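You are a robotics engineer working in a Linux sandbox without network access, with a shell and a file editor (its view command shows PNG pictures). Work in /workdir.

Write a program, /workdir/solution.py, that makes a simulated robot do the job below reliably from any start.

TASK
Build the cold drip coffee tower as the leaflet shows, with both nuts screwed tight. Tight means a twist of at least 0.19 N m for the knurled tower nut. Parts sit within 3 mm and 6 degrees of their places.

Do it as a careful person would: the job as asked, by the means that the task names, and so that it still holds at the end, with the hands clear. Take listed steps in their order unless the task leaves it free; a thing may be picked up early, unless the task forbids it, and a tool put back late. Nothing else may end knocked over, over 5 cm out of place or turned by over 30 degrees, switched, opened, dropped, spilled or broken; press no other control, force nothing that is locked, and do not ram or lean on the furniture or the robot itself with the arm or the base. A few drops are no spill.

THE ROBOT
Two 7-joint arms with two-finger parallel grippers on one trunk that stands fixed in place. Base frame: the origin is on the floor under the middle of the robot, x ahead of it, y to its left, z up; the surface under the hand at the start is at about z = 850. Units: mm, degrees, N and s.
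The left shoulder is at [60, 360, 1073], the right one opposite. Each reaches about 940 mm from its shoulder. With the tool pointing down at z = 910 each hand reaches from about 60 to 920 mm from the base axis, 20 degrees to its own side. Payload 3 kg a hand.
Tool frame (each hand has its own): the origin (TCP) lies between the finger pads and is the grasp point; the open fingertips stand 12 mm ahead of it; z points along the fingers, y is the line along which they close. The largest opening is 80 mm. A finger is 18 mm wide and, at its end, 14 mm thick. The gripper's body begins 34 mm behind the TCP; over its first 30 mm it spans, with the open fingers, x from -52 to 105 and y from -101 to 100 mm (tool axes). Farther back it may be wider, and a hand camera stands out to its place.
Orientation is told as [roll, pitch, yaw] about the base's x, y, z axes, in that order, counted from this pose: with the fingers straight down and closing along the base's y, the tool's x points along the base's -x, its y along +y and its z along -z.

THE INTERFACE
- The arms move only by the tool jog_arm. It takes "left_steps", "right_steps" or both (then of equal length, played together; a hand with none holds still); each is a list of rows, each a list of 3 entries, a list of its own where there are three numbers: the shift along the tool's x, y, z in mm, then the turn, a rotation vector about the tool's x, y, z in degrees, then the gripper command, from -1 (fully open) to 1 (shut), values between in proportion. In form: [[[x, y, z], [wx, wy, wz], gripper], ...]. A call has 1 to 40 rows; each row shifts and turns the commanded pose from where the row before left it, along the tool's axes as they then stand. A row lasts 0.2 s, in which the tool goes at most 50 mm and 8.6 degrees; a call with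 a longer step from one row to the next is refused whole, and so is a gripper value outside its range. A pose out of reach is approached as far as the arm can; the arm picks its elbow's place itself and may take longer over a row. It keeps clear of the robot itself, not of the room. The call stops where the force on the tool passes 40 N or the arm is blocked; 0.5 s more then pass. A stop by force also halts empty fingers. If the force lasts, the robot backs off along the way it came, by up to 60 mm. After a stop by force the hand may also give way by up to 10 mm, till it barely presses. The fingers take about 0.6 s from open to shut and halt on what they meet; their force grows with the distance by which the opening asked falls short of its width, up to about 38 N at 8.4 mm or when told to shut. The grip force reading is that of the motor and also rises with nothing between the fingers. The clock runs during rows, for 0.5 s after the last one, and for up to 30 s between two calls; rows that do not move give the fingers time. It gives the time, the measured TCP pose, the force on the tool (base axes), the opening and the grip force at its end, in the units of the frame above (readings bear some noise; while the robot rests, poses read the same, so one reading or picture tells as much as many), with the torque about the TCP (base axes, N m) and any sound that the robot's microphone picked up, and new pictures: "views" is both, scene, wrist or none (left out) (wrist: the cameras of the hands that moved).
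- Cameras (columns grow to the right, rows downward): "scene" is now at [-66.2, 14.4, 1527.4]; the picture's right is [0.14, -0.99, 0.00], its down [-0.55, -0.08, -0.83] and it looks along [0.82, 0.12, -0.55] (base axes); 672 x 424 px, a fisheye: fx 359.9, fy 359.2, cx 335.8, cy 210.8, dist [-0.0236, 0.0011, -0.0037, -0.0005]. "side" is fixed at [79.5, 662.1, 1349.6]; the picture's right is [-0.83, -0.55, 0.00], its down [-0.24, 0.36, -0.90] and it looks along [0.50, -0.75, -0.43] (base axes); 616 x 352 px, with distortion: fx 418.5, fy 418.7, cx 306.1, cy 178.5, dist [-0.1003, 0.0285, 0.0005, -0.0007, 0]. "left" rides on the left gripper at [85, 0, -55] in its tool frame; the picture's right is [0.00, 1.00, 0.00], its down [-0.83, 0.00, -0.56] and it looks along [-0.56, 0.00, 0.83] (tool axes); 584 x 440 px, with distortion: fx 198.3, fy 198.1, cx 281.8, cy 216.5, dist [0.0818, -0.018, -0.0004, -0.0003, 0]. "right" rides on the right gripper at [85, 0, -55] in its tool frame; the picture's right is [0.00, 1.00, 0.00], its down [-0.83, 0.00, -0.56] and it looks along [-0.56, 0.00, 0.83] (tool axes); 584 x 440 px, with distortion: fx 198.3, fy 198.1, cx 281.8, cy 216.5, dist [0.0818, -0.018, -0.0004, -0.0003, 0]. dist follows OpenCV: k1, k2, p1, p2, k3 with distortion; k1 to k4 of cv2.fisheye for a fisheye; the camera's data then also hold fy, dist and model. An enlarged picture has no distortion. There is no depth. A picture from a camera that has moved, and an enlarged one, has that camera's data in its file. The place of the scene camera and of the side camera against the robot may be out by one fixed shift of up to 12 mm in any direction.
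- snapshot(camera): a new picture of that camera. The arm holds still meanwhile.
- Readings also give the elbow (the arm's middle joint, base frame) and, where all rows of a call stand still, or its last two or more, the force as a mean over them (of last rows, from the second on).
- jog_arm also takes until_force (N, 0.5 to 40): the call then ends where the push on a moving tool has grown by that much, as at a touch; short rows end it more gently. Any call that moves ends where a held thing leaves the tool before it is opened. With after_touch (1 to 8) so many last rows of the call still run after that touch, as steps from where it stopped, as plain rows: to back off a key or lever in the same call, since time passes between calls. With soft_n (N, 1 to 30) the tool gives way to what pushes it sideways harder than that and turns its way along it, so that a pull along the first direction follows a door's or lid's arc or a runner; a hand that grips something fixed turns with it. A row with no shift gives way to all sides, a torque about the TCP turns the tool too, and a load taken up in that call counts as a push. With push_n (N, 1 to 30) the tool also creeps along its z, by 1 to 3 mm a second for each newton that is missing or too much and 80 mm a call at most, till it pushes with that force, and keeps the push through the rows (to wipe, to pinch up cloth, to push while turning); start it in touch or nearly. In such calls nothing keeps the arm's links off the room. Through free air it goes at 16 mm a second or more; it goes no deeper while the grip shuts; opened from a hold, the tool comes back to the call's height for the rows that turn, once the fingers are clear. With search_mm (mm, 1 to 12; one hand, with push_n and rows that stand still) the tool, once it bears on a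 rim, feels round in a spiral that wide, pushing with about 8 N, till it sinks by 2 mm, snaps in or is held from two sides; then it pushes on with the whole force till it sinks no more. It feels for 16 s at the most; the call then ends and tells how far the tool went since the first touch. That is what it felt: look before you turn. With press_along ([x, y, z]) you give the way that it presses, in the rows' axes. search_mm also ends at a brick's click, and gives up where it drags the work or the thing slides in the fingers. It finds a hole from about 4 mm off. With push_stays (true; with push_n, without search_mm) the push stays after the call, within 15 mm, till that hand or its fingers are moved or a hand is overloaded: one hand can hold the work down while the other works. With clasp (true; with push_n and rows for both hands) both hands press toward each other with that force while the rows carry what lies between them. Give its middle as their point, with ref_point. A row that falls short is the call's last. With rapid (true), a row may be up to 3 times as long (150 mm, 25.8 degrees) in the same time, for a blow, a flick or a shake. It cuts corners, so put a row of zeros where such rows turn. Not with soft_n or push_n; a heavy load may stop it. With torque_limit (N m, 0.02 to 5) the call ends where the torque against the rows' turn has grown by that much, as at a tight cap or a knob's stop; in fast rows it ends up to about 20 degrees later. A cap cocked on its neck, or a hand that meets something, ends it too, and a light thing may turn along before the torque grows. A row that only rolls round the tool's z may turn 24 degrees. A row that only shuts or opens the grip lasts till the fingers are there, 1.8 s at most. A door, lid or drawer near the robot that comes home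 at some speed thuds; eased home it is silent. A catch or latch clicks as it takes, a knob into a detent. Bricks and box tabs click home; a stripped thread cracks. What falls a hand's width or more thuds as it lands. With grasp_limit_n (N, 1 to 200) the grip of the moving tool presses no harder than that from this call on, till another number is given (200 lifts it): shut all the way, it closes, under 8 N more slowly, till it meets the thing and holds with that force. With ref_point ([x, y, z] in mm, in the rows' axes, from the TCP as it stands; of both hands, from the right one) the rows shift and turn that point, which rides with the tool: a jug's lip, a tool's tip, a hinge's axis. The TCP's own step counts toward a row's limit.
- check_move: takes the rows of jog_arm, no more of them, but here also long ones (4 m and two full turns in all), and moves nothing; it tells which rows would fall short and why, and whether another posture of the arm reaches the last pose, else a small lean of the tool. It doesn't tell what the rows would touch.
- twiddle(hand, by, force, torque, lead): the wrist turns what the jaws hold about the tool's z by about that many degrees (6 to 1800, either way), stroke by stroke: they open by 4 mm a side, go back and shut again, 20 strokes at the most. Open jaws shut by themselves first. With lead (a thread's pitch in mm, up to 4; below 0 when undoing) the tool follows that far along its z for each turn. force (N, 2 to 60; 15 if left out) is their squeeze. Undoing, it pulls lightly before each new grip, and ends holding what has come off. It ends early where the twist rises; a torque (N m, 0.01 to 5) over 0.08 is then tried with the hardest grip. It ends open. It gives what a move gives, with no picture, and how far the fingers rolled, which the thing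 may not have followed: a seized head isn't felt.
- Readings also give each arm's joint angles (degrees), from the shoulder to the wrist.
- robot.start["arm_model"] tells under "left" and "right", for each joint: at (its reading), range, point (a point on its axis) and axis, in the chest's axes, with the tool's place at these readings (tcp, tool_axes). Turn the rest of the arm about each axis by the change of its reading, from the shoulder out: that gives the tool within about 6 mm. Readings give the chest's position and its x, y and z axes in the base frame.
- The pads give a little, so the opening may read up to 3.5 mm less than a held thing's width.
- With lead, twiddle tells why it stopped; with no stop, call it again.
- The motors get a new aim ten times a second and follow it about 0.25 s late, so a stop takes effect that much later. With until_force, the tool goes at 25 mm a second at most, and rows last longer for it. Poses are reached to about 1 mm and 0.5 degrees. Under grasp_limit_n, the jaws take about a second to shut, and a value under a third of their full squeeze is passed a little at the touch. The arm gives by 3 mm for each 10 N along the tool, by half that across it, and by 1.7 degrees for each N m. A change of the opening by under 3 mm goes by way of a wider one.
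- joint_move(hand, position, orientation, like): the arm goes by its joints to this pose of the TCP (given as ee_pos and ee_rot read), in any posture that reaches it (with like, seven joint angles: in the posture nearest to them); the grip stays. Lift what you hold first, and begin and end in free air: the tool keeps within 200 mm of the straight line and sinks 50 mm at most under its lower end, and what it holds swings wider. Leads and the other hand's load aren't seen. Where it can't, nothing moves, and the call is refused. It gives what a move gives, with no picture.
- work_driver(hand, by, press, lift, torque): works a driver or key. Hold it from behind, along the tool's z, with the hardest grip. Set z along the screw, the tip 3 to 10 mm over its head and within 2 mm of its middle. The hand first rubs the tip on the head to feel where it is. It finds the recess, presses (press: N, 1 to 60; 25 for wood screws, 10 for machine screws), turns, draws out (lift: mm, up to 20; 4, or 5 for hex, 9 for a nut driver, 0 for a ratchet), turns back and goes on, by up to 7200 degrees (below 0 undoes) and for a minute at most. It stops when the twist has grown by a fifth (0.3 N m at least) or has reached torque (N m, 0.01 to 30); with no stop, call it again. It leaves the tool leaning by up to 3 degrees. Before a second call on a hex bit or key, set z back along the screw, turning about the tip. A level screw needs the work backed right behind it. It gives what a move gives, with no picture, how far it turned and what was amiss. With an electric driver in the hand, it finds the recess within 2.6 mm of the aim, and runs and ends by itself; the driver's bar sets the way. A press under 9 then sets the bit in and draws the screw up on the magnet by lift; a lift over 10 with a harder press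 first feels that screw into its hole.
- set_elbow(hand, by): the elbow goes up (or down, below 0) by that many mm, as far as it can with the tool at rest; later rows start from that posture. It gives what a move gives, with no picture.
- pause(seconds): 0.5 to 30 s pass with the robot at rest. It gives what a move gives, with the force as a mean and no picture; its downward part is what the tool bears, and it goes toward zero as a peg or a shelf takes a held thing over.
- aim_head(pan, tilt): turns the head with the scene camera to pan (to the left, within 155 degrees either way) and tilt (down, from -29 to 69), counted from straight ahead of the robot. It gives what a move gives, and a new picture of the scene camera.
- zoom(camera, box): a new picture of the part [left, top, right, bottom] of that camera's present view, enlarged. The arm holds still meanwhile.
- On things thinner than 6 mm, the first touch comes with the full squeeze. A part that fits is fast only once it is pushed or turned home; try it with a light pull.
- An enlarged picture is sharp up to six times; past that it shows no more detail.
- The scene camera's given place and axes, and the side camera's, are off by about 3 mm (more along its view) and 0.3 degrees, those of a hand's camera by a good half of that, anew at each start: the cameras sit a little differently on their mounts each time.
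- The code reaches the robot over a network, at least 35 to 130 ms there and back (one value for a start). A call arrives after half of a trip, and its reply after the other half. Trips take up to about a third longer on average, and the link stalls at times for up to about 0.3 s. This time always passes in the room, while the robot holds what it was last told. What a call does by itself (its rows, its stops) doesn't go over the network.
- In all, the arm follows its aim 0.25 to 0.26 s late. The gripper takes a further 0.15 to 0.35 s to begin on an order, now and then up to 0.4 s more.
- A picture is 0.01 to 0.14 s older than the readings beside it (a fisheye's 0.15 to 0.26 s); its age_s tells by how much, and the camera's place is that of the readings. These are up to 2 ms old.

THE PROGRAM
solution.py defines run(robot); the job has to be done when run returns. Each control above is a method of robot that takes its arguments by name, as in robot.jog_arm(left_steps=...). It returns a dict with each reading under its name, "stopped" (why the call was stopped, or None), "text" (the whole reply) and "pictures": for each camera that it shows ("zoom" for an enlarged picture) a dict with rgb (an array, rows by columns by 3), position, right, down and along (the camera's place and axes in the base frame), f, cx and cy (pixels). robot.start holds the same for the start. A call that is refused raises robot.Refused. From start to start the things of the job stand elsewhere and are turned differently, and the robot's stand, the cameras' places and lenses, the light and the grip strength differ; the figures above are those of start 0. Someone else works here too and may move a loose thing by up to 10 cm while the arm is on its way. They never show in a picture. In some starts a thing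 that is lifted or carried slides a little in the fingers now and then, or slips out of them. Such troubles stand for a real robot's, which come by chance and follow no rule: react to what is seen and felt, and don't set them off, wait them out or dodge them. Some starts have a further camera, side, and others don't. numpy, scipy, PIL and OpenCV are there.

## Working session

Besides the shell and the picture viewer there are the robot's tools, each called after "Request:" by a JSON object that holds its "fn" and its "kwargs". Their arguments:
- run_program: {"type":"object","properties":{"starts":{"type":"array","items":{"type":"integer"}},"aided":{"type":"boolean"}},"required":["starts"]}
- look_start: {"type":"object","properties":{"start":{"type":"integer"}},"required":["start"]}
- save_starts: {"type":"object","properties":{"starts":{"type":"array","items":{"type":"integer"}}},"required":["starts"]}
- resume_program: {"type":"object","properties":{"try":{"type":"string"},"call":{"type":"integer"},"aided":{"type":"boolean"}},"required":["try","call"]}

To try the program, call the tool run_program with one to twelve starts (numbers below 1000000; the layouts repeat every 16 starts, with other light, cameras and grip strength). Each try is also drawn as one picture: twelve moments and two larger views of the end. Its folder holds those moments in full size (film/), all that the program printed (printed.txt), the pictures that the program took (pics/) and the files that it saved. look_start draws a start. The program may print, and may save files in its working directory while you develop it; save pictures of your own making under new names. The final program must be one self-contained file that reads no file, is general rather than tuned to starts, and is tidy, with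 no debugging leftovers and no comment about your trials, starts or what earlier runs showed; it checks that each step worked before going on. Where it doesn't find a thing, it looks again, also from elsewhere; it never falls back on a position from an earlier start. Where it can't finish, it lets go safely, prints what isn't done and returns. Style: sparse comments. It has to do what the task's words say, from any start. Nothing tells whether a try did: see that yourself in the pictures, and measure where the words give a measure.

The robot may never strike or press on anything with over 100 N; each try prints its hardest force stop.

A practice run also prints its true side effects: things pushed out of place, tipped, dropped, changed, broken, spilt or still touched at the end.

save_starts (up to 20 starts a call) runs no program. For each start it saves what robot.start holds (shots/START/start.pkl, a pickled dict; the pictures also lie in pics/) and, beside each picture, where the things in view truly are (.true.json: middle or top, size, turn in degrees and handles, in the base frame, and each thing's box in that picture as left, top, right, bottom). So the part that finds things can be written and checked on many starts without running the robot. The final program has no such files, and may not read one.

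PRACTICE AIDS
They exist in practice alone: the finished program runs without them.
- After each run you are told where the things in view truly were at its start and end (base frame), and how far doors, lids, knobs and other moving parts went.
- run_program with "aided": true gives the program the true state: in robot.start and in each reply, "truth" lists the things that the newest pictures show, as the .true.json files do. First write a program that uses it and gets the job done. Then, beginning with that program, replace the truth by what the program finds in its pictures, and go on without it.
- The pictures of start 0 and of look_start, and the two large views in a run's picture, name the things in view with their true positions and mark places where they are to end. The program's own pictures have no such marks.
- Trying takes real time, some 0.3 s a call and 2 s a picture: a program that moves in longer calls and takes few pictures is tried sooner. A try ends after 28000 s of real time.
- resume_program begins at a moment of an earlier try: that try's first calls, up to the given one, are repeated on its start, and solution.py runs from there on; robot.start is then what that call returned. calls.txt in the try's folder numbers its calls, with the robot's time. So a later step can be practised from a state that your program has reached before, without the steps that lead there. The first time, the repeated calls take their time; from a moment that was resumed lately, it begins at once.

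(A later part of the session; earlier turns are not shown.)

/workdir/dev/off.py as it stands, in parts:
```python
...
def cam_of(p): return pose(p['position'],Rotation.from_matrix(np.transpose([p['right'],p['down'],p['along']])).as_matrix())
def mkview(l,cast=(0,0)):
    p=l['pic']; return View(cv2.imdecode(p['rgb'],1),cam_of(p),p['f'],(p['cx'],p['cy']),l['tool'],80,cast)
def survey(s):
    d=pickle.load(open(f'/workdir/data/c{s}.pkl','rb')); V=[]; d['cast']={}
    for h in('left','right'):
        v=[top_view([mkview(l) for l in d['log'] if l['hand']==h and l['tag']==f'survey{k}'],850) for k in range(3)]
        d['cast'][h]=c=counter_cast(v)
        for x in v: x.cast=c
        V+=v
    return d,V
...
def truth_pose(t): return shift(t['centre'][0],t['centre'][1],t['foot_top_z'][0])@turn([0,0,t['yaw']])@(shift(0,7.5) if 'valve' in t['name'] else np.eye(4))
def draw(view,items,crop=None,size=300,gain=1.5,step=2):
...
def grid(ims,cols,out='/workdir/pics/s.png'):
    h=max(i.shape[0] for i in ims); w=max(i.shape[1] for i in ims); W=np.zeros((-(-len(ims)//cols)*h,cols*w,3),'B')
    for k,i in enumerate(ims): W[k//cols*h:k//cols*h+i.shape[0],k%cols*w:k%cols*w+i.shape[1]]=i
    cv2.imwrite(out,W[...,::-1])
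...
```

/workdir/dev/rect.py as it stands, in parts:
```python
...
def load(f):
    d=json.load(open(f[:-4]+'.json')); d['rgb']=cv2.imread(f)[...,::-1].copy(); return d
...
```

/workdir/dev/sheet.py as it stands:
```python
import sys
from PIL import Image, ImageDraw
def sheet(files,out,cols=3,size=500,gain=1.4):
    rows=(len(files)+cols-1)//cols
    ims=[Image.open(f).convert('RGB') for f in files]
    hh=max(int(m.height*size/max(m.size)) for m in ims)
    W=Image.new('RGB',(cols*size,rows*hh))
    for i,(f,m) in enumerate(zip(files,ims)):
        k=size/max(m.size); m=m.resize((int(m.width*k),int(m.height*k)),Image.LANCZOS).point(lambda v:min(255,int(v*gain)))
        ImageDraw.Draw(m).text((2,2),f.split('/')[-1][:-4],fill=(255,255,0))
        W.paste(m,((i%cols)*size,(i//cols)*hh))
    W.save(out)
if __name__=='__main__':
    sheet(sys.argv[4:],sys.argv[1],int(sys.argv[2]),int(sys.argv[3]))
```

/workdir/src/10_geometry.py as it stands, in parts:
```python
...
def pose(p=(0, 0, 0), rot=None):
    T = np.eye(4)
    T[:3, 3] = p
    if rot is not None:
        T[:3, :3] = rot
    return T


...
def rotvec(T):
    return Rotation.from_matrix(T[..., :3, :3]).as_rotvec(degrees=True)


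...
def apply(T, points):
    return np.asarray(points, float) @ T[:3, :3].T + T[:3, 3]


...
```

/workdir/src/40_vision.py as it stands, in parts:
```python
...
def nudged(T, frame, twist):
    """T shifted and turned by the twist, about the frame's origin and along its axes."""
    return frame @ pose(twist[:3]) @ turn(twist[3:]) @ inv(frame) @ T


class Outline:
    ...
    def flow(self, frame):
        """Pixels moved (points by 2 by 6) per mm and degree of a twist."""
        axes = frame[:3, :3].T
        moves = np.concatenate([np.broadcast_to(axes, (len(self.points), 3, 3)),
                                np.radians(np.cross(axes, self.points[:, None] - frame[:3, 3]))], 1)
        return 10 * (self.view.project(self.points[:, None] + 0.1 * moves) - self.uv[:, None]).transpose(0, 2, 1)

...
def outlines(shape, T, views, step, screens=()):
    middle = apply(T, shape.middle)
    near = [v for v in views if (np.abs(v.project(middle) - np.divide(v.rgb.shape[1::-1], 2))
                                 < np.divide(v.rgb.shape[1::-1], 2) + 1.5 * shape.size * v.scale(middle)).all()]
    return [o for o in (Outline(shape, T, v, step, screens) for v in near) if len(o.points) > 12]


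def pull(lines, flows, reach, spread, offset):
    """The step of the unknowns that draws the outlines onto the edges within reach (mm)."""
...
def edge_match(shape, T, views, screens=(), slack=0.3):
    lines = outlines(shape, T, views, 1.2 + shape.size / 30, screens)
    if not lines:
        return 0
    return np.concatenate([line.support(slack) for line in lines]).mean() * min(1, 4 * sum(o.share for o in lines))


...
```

View /workdir/start0/pics/000_scene.png

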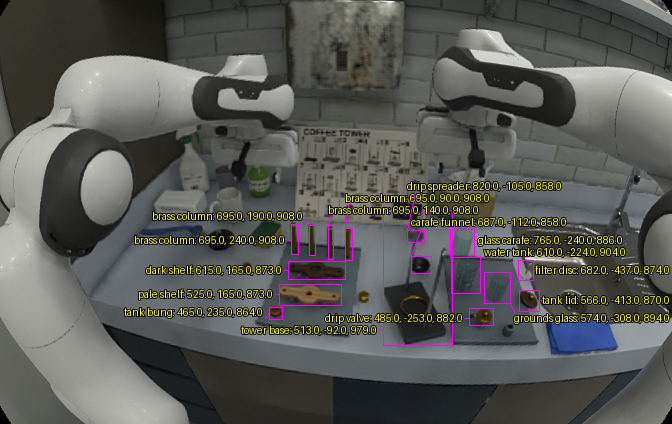

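```bash
cd /workdir; ls keep/* pics | head -150; python3 -c "
import pickle
d=pickle.load(open('data/c0.pkl','rb'))
for t in d['truth']: print(t)
"; cat start0/pics/000_scene.json | head -60
```

```text
keep/004:
000_left.json
000_left.png
000_right.json
000_right.png
000_scene.json
000_scene.png
000_side.json
000_side.png
001_scene.json
001_scene.png
003_zoom.json
003_zoom.png
006_zoom.json
006_zoom.png
008_zoom.json
008_zoom.png
011_zoom.json
011_zoom.png
013_zoom.json
013_zoom.png
015_zoom.json
015_zoom.png
018_zoom.json
018_zoom.png
022_left.json
022_left.png
023_right.json
023_right.png
024_zoom.json
024_zoom.png
026_zoom.json
026_zoom.png
027_zoom.json
027_zoom.png

keep/005:
000_left.json
000_left.png
000_right.json
000_right.png
000_scene.json
000_scene.png
000_side.json
000_side.png
001_left.json
001_left.png
002_zoom.json
002_zoom.png
003_zoom.json
003_zoom.png
004_zoom.json
004_zoom.png
005_zoom.json
005_zoom.png
006_zoom.json
006_zoom.png
007_left.json
007_left.png
008_zoom.json
008_zoom.png
009_zoom.json
009_zoom.png
010_zoom.json
010_zoom.png
014_right.json
014_right.png
015_zoom.json
015_zoom.png
016_zoom.json
016_zoom.png
017_zoom.json
017_zoom.png
018_zoom.json
018_zoom.png
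019_zoom.json
019_zoom.png
020_zoom.json
020_zoom.png
021_zoom.json
021_zoom.png
022_right.json
022_right.png
024_zoom.json
024_zoom.png
025_zoom.json
025_zoom.png
026_zoom.json
026_zoom.png
027_zoom.json
027_zoom.png
028_zoom.json
028_zoom.png
030_right.json
030_right.png
031_zoom.json
031_zoom.png
032_zoom.json
032_zoom.png
033_zoom.json
033_zoom.png

keep/006_start0:
calls.txt
film
film.png
log.pkl
pics
printed.txt
solution.py

keep/006_start11:
calls.txt
film
film.png
log.pkl
pics
printed.txt
solution.py

pics:
all0.png
all1.png
leaf.png
s.png
{'name': 'tower base', 'centre': [513.0, -92.0, 979.0], 'size': [170.0, 100.0, 257.0], 'yaw': 20.0, 'tilt': 0, 'foot_top_z': [850.0, 1107.0]}
{'name': 'glass carafe', 'centre': [765.0, -240.0, 886.0], 'size': [58.0, 58.0, 72.0], 'yaw': 10.0, 'tilt': 0, 'foot_top_z': [850.0, 922.0]}
{'name': 'carafe funnel', 'centre': [687.0, -112.0, 858.0], 'size': [59.0, 59.0, 16.0], 'yaw': -34.0, 'tilt': 0, 'foot_top_z': [850.0, 866.0]}
{'name': 'brass column', 'centre': [695.0, 240.0, 908.0], 'size': [15.0, 14.0, 100.0], 'yaw': -90.0, 'tilt': 0, 'foot_top_z': [858.0, 958.0]}
{'name': 'brass column', 'centre': [695.0, 190.0, 908.0], 'size': [15.0, 14.0, 100.0], 'yaw': -90.0, 'tilt': 0, 'foot_top_z': [858.0, 958.0]}
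{'name': 'brass column', 'centre': [695.0, 140.0, 908.0], 'size': [15.0, 14.0, 100.0], 'yaw': -90.0, 'tilt': 0, 'foot_top_z': [858.0, 958.0]}
{'name': 'brass column', 'centre': [695.0, 90.0, 908.0], 'size': [15.0, 14.0, 100.0], 'yaw': -90.0, 'tilt': 0, 'foot_top_z': [858.0, 958.0]}
{'name': 'dark shelf', 'centre': [615.0, 165.0, 873.0], 'size': [152.0, 60.0, 10.0], 'yaw': -90.0, 'tilt': 0, 'foot_top_z': [868.0, 878.0]}
{'name': 'pale shelf', 'centre': [525.0, 165.0, 873.0], 'size': [152.0, 60.0, 10.0], 'yaw': -90.0, 'tilt': 0, 'foot_top_z': [868.0, 878.0]}
{'name': 'grounds glass', 'centre': [574.0, -308.0, 894.0], 'size': [50.0, 50.0, 72.0], 'yaw': -14.0, 'tilt': 0, 'foot_top_z': [858.0, 930.0]}
{'name': 'filter disc', 'centre': [682.0, -437.0, 874.0], 'size': [42.0, 42.0, 49.0], 'yaw': -88.0, 'tilt': 0, 'foot_top_z': [850.0, 899.0]}
{'name': 'drip spreader', 'centre': [820.0, -105.0, 858.0], 'size': [53.0, 53.0, 16.0], 'yaw': -83.0, 'tilt': 0, 'foot_top_z': [850.0, 866.0]}
{'name': 'drip valve', 'centre': [485.0, -253.0, 882.0], 'size': [40.0, 55.0, 48.0], 'yaw': -180.0, 'tilt': 0, 'foot_top_z': [858.0, 906.0]}
{'name': 'tank bung', 'centre': [465.0, 235.0, 864.0], 'size': [28.0, 27.0, 12.0], 'yaw': 109.0, 'tilt': 0, 'foot_top_z': [858.0, 870.0]}
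{'name': 'water tank', 'centre': [610.0, -224.0, 904.0], 'size': [58.0, 58.0, 92.0], 'yaw': -45.0, 'tilt': 0, 'foot_top_z': [858.0, 950.0]}
{'name': 'tank lid', 'centre': [566.0, -413.0, 870.0], 'size': [59.0, 59.0, 27.0], 'yaw': -123.0, 'tilt': 17, 'foot_top_z': [845.0, 894.0]}
{"position": [-66.2, 14.4, 1527.4], "right": [0.1448, -0.9895, 0.0], "down": [-0.5477, -0.0802, -0.8328], "along": [0.824, 0.1206, -0.5536], "f": 359.9, "cx": 335.8, "cy": 210.8, "fy": 359.2, "dist": [-0.0236, 0.0011, -0.0037, -0.0005], "model": "fisheye", "age_s": 0.203}
```

```bash
cd /workdir; python3 dev/sheet.py pics/s.png 5 330 keep/005/*zoom.png; ls keep/006_start0/pics keep/006_start11/pics | grep png | tr '\n' ' '
```

```text
000_left.png 000_right.png 000_scene.png 000_side.png 001_scene.png 006_right.png 007_zoom.png 009_right.png 012_zoom.png 013_zoom.png 015_zoom.png 028_left.png 030_zoom.png 032_left.png 035_zoom.png 036_zoom.png 038_zoom.png 050_left.png 051_zoom.png 054_left.png 057_zoom.png 058_zoom.png 060_zoom.png 000_left.png 000_right.png 000_scene.png 000_side.png 001_scene.png 006_right.png 007_zoom.png 010_right.png 012_zoom.png 013_zoom.png 016_zoom.png 027_right.png 029_zoom.png 031_right.png 034_zoom.png 035_zoom.png 037_zoom.png 049_right.png 050_zoom.png 053_right.png 055_zoom.png 057_zoom.png 059_zoom.png 071_right.png 072_zoom.png 075_right.png 078_zoom.png 079_zoom.png 081_zoom.png 092_right.png 094_zoom.png 096_right.png 099_zoom.png 100_zoom.png 102_zoom.png 113_right.png 114_zoom.png 117_right.png 119_zoom.png 120_zoom.png 122_zoom.png 
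```

View /workdir/pics/s.png

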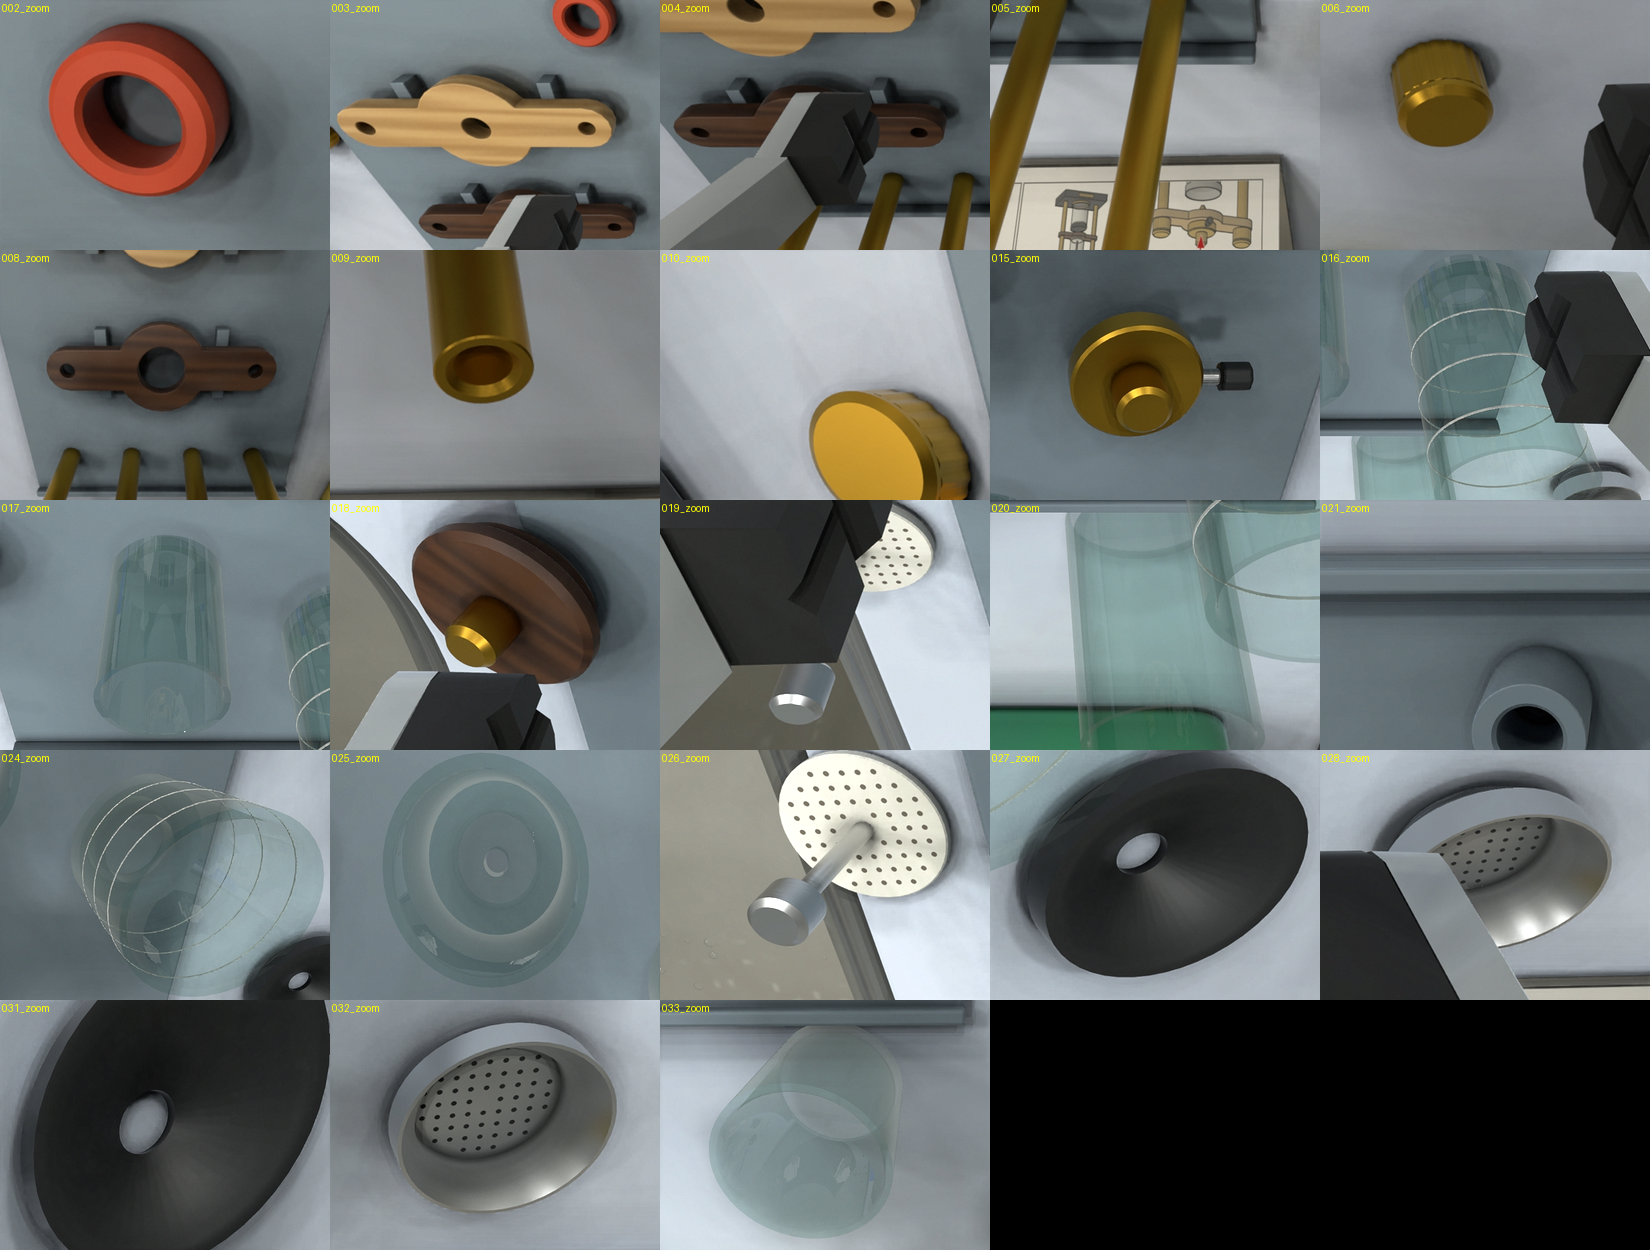

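View /workdir/pics/leaf.png

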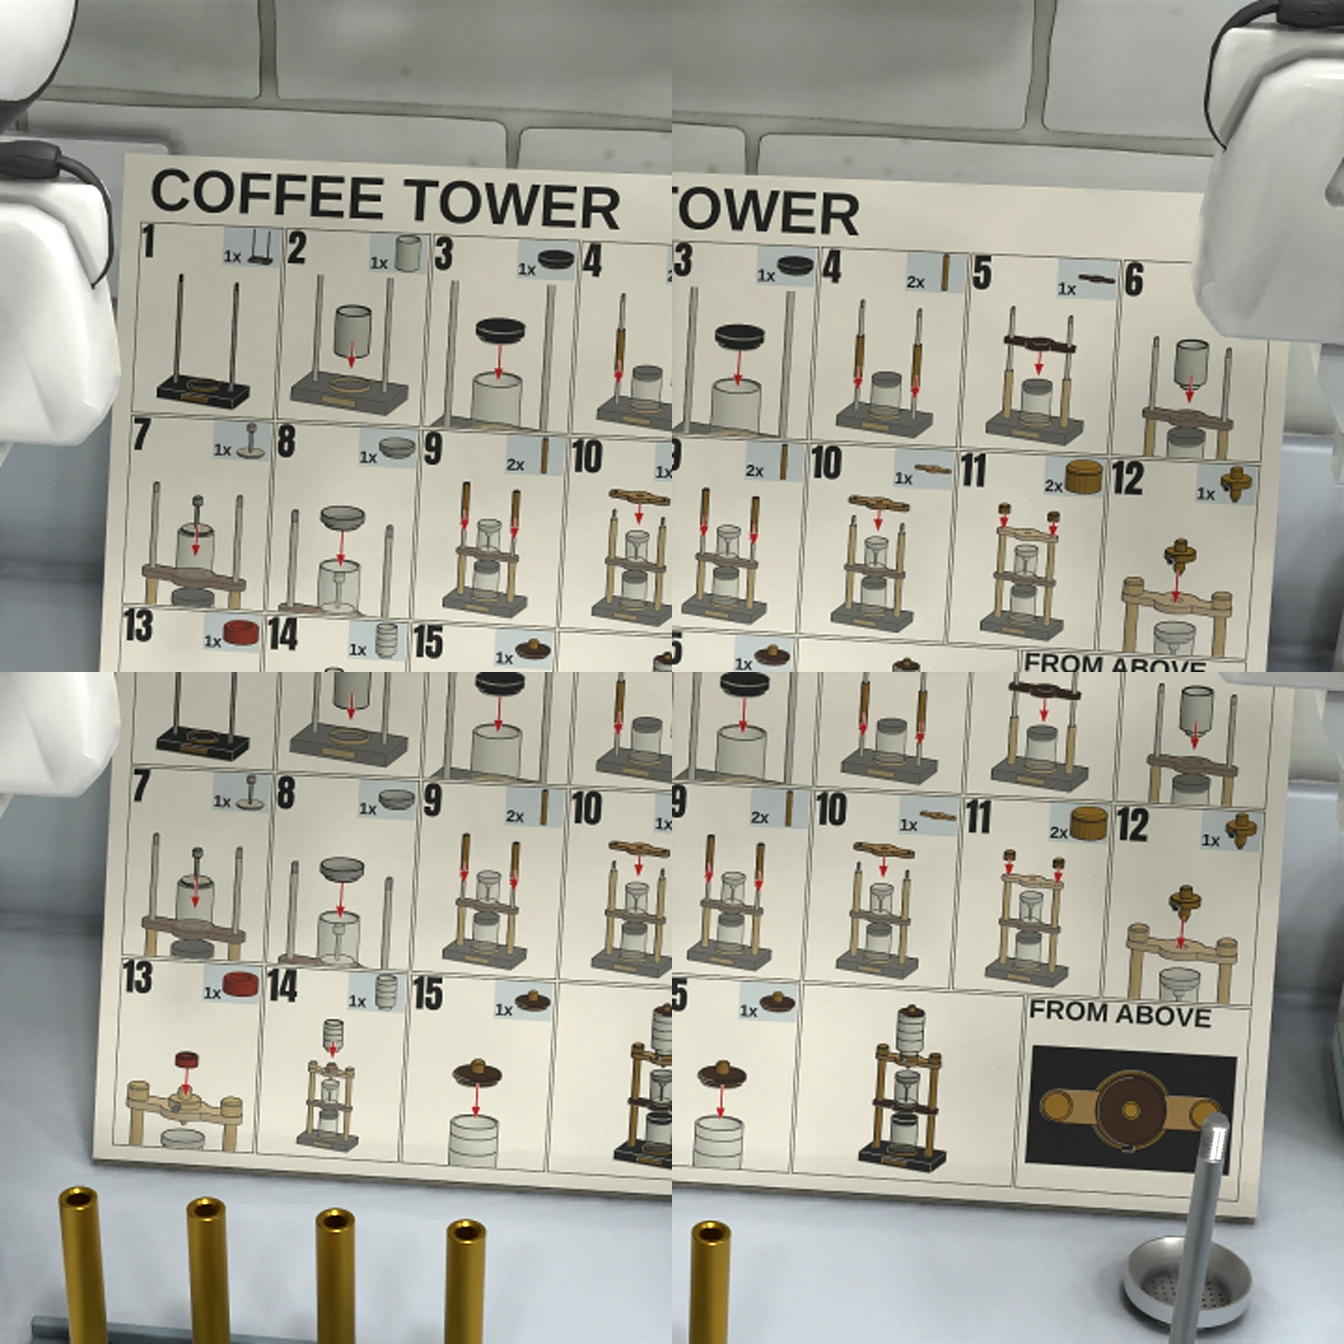

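```bash
cd /workdir; cat > dev/t1.py <<'E'
exec(open('/workdir/dev/off.py').read())
d,V=survey(int(sys.argv[1]))
grid([draw(v,[],size=800) for v in (V[1],V[4],V[2],V[3])],2)
print([v.rgb.shape for v in V], len(d['log']))
E
python3 dev/t1.py 8
```

```text
[(923, 1156, 3), (923, 1156, 3), (923, 1156, 3), (923, 1156, 3), (923, 1156, 3), (923, 1156, 3)] 50
```

View /workdir/pics/s.png

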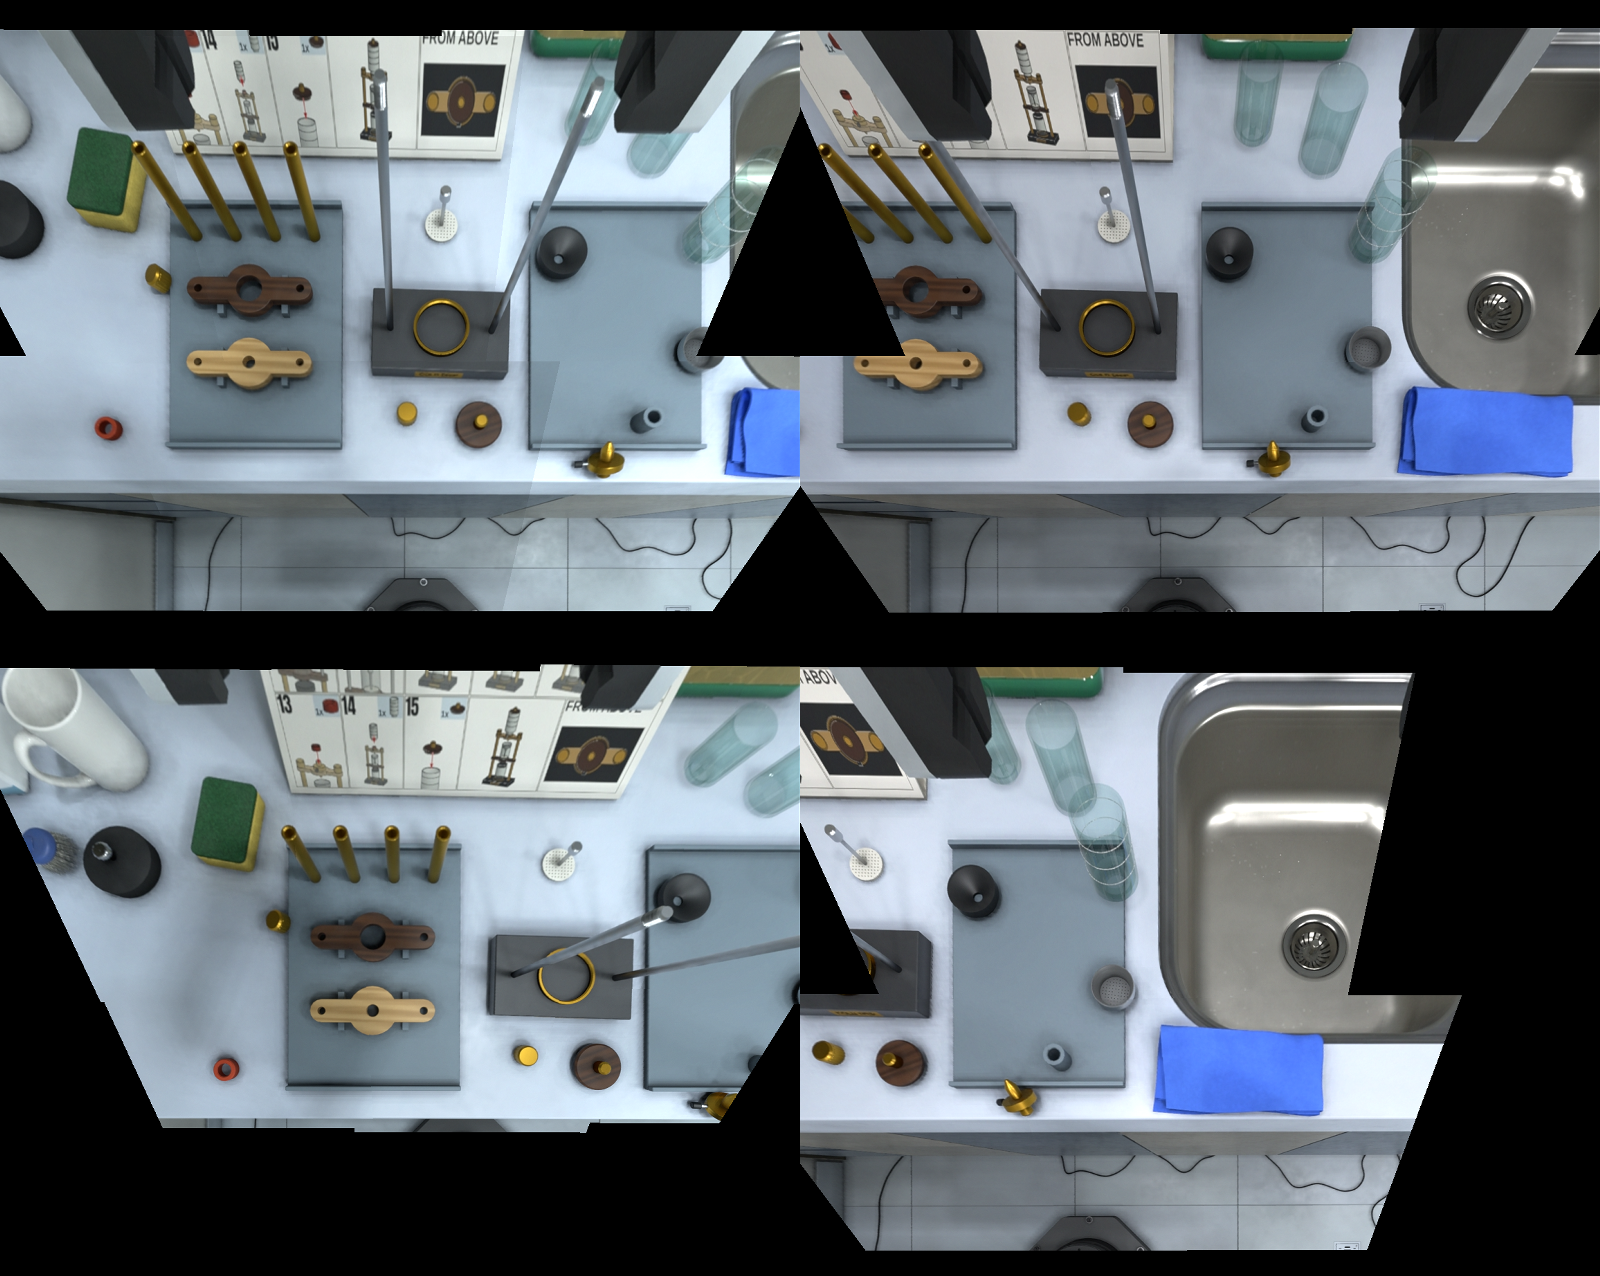

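```bash
cd /workdir; cat > dev/t2.py <<'E'
exec(open('/workdir/dev/off.py').read())
NOM=pose((85,0,-55),Rotation.from_matrix(np.transpose([[0,1,0],[-.829,0,-.559],[-.559,0,.829]])).as_matrix())
out={}
for s in (0,1,2,3,4,5,6,7,8,9,10,12,13):
    d=pickle.load(open(f'data/c{s}.pkl','rb'))
    B0=truth_pose([t for t in d['truth'] if t['name']=='tower base'][0])
    for h in('left','right'):
        t0=time.time()
        L=[l for l in d['log'] if l['hand']==h and l['tag'][:4] in('base','tips')]
        V=[mkview(l) for l in L]; C=[v.camera for v in V]
        x=np.zeros(12); spread=np.array([3,3,3,.3,.3,.3, 2,2,2,.3,.3,2])
        for reach in(3,2,1.2,.7,.4,.25,.2):
            B=nudged(B0,B0,x[6:])
            for v,c in zip(V,C): v.camera=nudged(c,c,x[:6])
            lines=outlines(BASE,B,V,4)
            x+=pull(lines,[np.concatenate([-l.flow(l.view.camera),l.flow(B)],2) for l in lines],reach,spread,x)
        m=inv(NOM)@d['mount'][h]
        print(s,h[0],len(V),x[:6],x[6:],round(edge_match(BASE,B,V),2),round(time.time()-t0,1),m[:3,3],rotvec(m))
        out[s,h]=x[:6]
    if s==3: grid([draw(v,[(BASE,B)],size=400,step=4) for v in V],4)
pickle.dump(out,open('data/cal.pkl','wb'))
E
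python3 dev/t2.py
```

```text
0 l 6 [ 1.68  1.73  1.76 -0.13  0.13 -0.23] [-1.66 -0.92  4.67 -0.08  0.28 -0.24] 0.71 0.4 [-0.3   0.06 -0.44] [-0.16 -0.14 -0.06]
0 r 6 [ 0.4   2.44 -2.91  0.14 -0.23  0.17] [-1.32 -1.15  2.43 -0.04  0.11 -0.45] 0.69 0.4 [-0.5  -0.45  0.66] [-0.17 -0.15 -0.05]
1 l 8 [ 0.91  2.86 -1.03  0.23 -0.07 -0.13] [ 1.04 -0.41  4.87 -0.   -0.05  0.27] 0.67 0.6 [-0.4   0.56 -0.47] [-0.27  0.02 -0.01]
1 r 8 [-1.01  0.54 -1.89  0.01 -0.01  0.22] [ 0.95 -0.06  3.31  0.08 -0.04  0.16] 0.65 0.5 [-0.2  -0.14  0.75] [-0.27  0.01 -0.02]
2 l 4 [-0.04  3.85 -2.62  0.15 -0.03 -0.03] [ 0.39 -0.64  4.89  0.02 -0.08 -0.14] 0.67 0.3 [ 0.2   0.23 -0.69] [-0.27  0.03 -0.01]
2 r 8 [ 1.44  1.39 -2.69  0.18  0.11  0.15] [ 0.39 -0.33  2.94 -0.02 -0.03 -0.33] 0.67 0.5 [-0.3  -0.81  0.66] [-0.26  0.02 -0.01]
3 l 8 [-0.19  2.8   0.21  0.13  0.1  -0.32] [ 0.41 -0.68  4.19 -0.08  0.11 -0.16] 0.69 0.5 [-0.4   0.75 -0.58] [-0.2  -0.01  0.06]
3 r 8 [ 0.58  2.61 -4.28  0.12  0.35 -0.03] [ 0.45 -0.44  2.68  0.02  0.04 -0.35] 0.7 0.5 [0.1  0.08 0.78] [-0.17 -0.    0.06]
4 l 8 [ 0.3  -0.09 -0.64  0.21 -0.27  0.26] [-0.62 -0.19  3.75 -0.05 -0.04 -0.34] 0.69 0.5 [ 0.2   1.03 -0.27] [-0.23 -0.06 -0.04]
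4 r 8 [ 1.33 -0.68 -2.96 -0.27 -0.18  0.3 ] [-0.09  0.05  2.9  -0.08 -0.01 -0.09] 0.66 0.5 [ 0.4  -0.12  0.89] [-0.22 -0.07 -0.05]
5 l 8 [ 0.75  0.83 -0.22 -0.02  0.2   0.06] [-0.   -0.94  3.38 -0.16 -0.04  0.09] 0.69 0.5 [ 0.2   0.23 -0.69] [-0.1   0.03  0.01]
5 r 8 [-1.76  2.   -0.32 -0.16  0.05  0.22] [ 0.31 -0.85  2.85 -0.14  0.04 -0.18] 0.68 0.5 [-0.1  -0.61  0.19] [-0.11  0.01  0.02]
6 l 8 [-0.7   1.82 -1.92 -0.03 -0.05  0.29] [ 0.1  -0.14  4.86  0.03 -0.08  0.08] 0.68 0.5 [ 0.4   0.17 -0.97] [-0.26 -0.03 -0.09]
6 r 8 [-1.04  2.37 -1.85  0.09 -0.22  0.39] [ 0.08 -0.04  3.06 -0.08 -0.05 -0.06] 0.69 0.5 [-0.2  -0.67  0.27] [-0.24 -0.03 -0.09]
7 l 8 [ 2.55  0.26 -0.55 -0.06  0.01  0.41] [ 0.26 -0.02  4.24 -0.13  0.05 -0.39] 0.67 0.5 [-0.    0.36 -0.36] [-0.15 -0.01 -0.02]
7 r 8 [ 0.77  0.9  -1.69  0.15 -0.08  0.24] [ 0.14 -0.21  2.76 -0.12  0.07 -0.42] 0.69 0.6 [ 0.2  -0.17  0.97] [-0.17 -0.    0.  ]
8 l 8 [ 0.68  0.9  -0.17 -0.08  0.03 -0.13] [-0.42  1.35  4.95  0.08  0.07  0.34] 0.71 0.6 [ 0.6   0.97 -0.19] [-0.33  0.05  0.05]
8 r 8 [ 0.14  1.48 -2.24 -0.02 -0.31  0.13] [-0.46  1.07  3.66  0.09  0.08  0.28] 0.7 0.6 [ 0.6  -0.67  0.63] [-0.32  0.02  0.04]
9 l 8 [-2.38 -2.75  0.85  0.13 -0.05  0.08] [ 0.28 -0.39  4.69 -0.09 -0.07 -0.09] 0.68 0.6 [-0.5   0.39 -0.58] [-0.15  0.    0.01]
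9 r 8 [ 0.52  0.94  3.7   0.17 -0.01  0.21] [ 0.24 -0.19  2.96 -0.11  0.02 -0.25] 0.69 0.6 [-0.4  -0.06  0.8 ] [-0.15 -0.    0.  ]
10 l 8 [-0.04  1.76 -1.97 -0.02  0.09  0.01] [-0.23  0.97  5.05  0.09 -0.03 -0.13] 0.69 0.6 [ 0.4   0.36 -0.72] [-0.33 -0.07 -0.09]
10 r 8 [-0.5   0.53 -0.78  0.02 -0.01 -0.15] [-0.07  0.75  3.45  0.09 -0.07 -0.06] 0.7 0.6 [ 0.3  -0.56  0.47] [-0.33 -0.07 -0.09]
12 l 8 [-0.19 -0.41 -1.42  0.14 -0.15 -0.17] [ 0.11 -0.69  4.6  -0.15 -0.09  0.46] 0.7 0.6 [-0.    0.59 -0.69] [-0.17  0.    0.03]
12 r 8 [-0.41  1.28 -1.22 -0.02  0.04 -0.23] [-0.19 -0.64  2.76 -0.05 -0.06  0.6 ] 0.71 0.6 [ 0.4  -0.39  0.58] [-0.17 -0.03  0.03]
13 l 8 [ 0.7  -0.13 -2.9   0.15  0.33 -0.27] [ 0.36 -0.07  4.56  0.   -0.02 -0.31] 0.68 0.6 [-0.4   0.56 -0.47] [-0.2  -0.01  0.14]
13 r 8 [-0.41  0.44 -0.08  0.05  0.07 -0.39] [-0.29 -0.05  2.57  0.07  0.04 -0.22] 0.67 0.6 [-0.5  -0.47  0.52] [-0.22 -0.02  0.13]
```

View /workdir/pics/s.png

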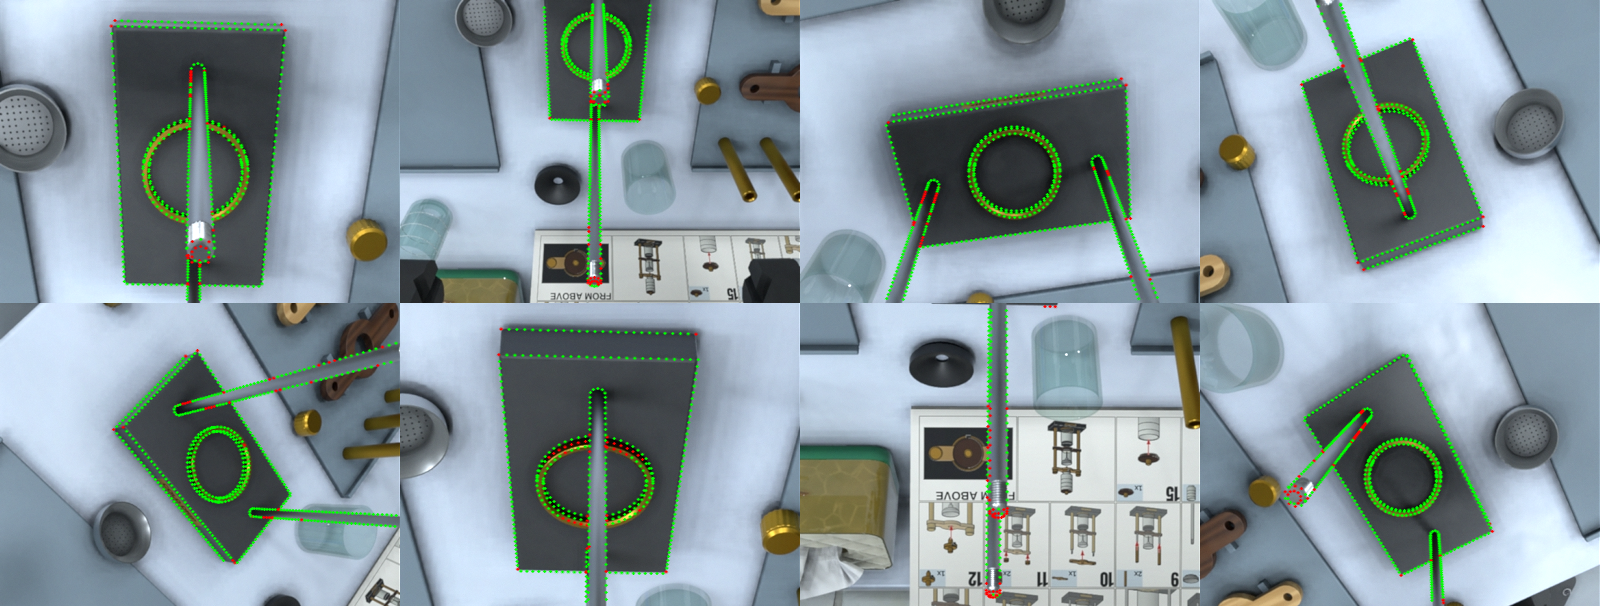

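```bash
cd /workdir; cat > dev/t3.py <<'E'
exec(open('/workdir/dev/off.py').read())
s=3;h='right'
d=pickle.load(open(f'data/c{s}.pkl','rb'))
B0=truth_pose([t for t in d['truth'] if t['name']=='tower base'][0])
L=[l for l in d['log'] if l['hand']==h and l['tag'][:4] in('base','tips')]
V=[mkview(l) for l in L]; C=[v.camera for v in V]
x=np.zeros(12); spread=np.array([3,3,3,.3,.3,.3, 2,2,2,.3,.3,2])
for reach in(3,2,1.2,.7,.4,.25,.2,.2):
    B=nudged(B0,B0,x[6:])
    for v,c in zip(V,C): v.camera=nudged(c,c,x[:6])
    lines=outlines(BASE,B,V,4)
    x+=pull(lines,[np.concatenate([-l.flow(l.view.camera),l.flow(B)],2) for l in lines],reach,spread,x)
ims=[]
for i,p,r in((5,(0,0,20),42),(4,(0,0,20),42),(0,(0,0,20),42),(5,(85,50,10),25),(5,(-85,50,10),25),(4,(85,50,10),25),(0,(62,0,250),12),(0,(-62,0,250),12),(6,(62,0,250),15),(6,(-62,0,250),15),(7,(62,0,250),15),(7,(-62,0,250),15)):
    ims.append(draw(V[i],[(BASE,B)],(apply(B,p),r),size=380,step=4))
grid(ims,4)
for l in L: print(l['tag'],(inv(l['tool'])@cam_of(l['pic']))[:3,3],l['pic']['f'],l['pic']['cx'],l['pic']['cy'],mkview(l).rgb.shape)
E
python3 dev/t3.py
```

```text
base0 [ 84.73  -0.54 -54.04] 909.1 288.7 487.6 (443, 584, 3)
tips0 [ 84.63  -0.64 -54.04] 591.7 288.1 222.2 (443, 584, 3)
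base1 [ 85.07  -0.47 -54.29] 789.7 317.9 461.2 (443, 584, 3)
base2 [ 84.76  -0.1  -53.72] 785.4 275.5 426.2 (443, 584, 3)
base3 [ 84.71  -0.31 -54.18] 690.1 319.6 421.5 (443, 584, 3)
base4 [ 84.76  -0.42 -53.97] 1229.3 293.8 580.8 (443, 584, 3)
tips4 [ 84.49  -0.62 -53.84] 1058.8 294.5 165.2 (443, 584, 3)
base5 [ 85.69   0.16 -54.16] 642.5 301.3 425.2 (443, 584, 3)
```

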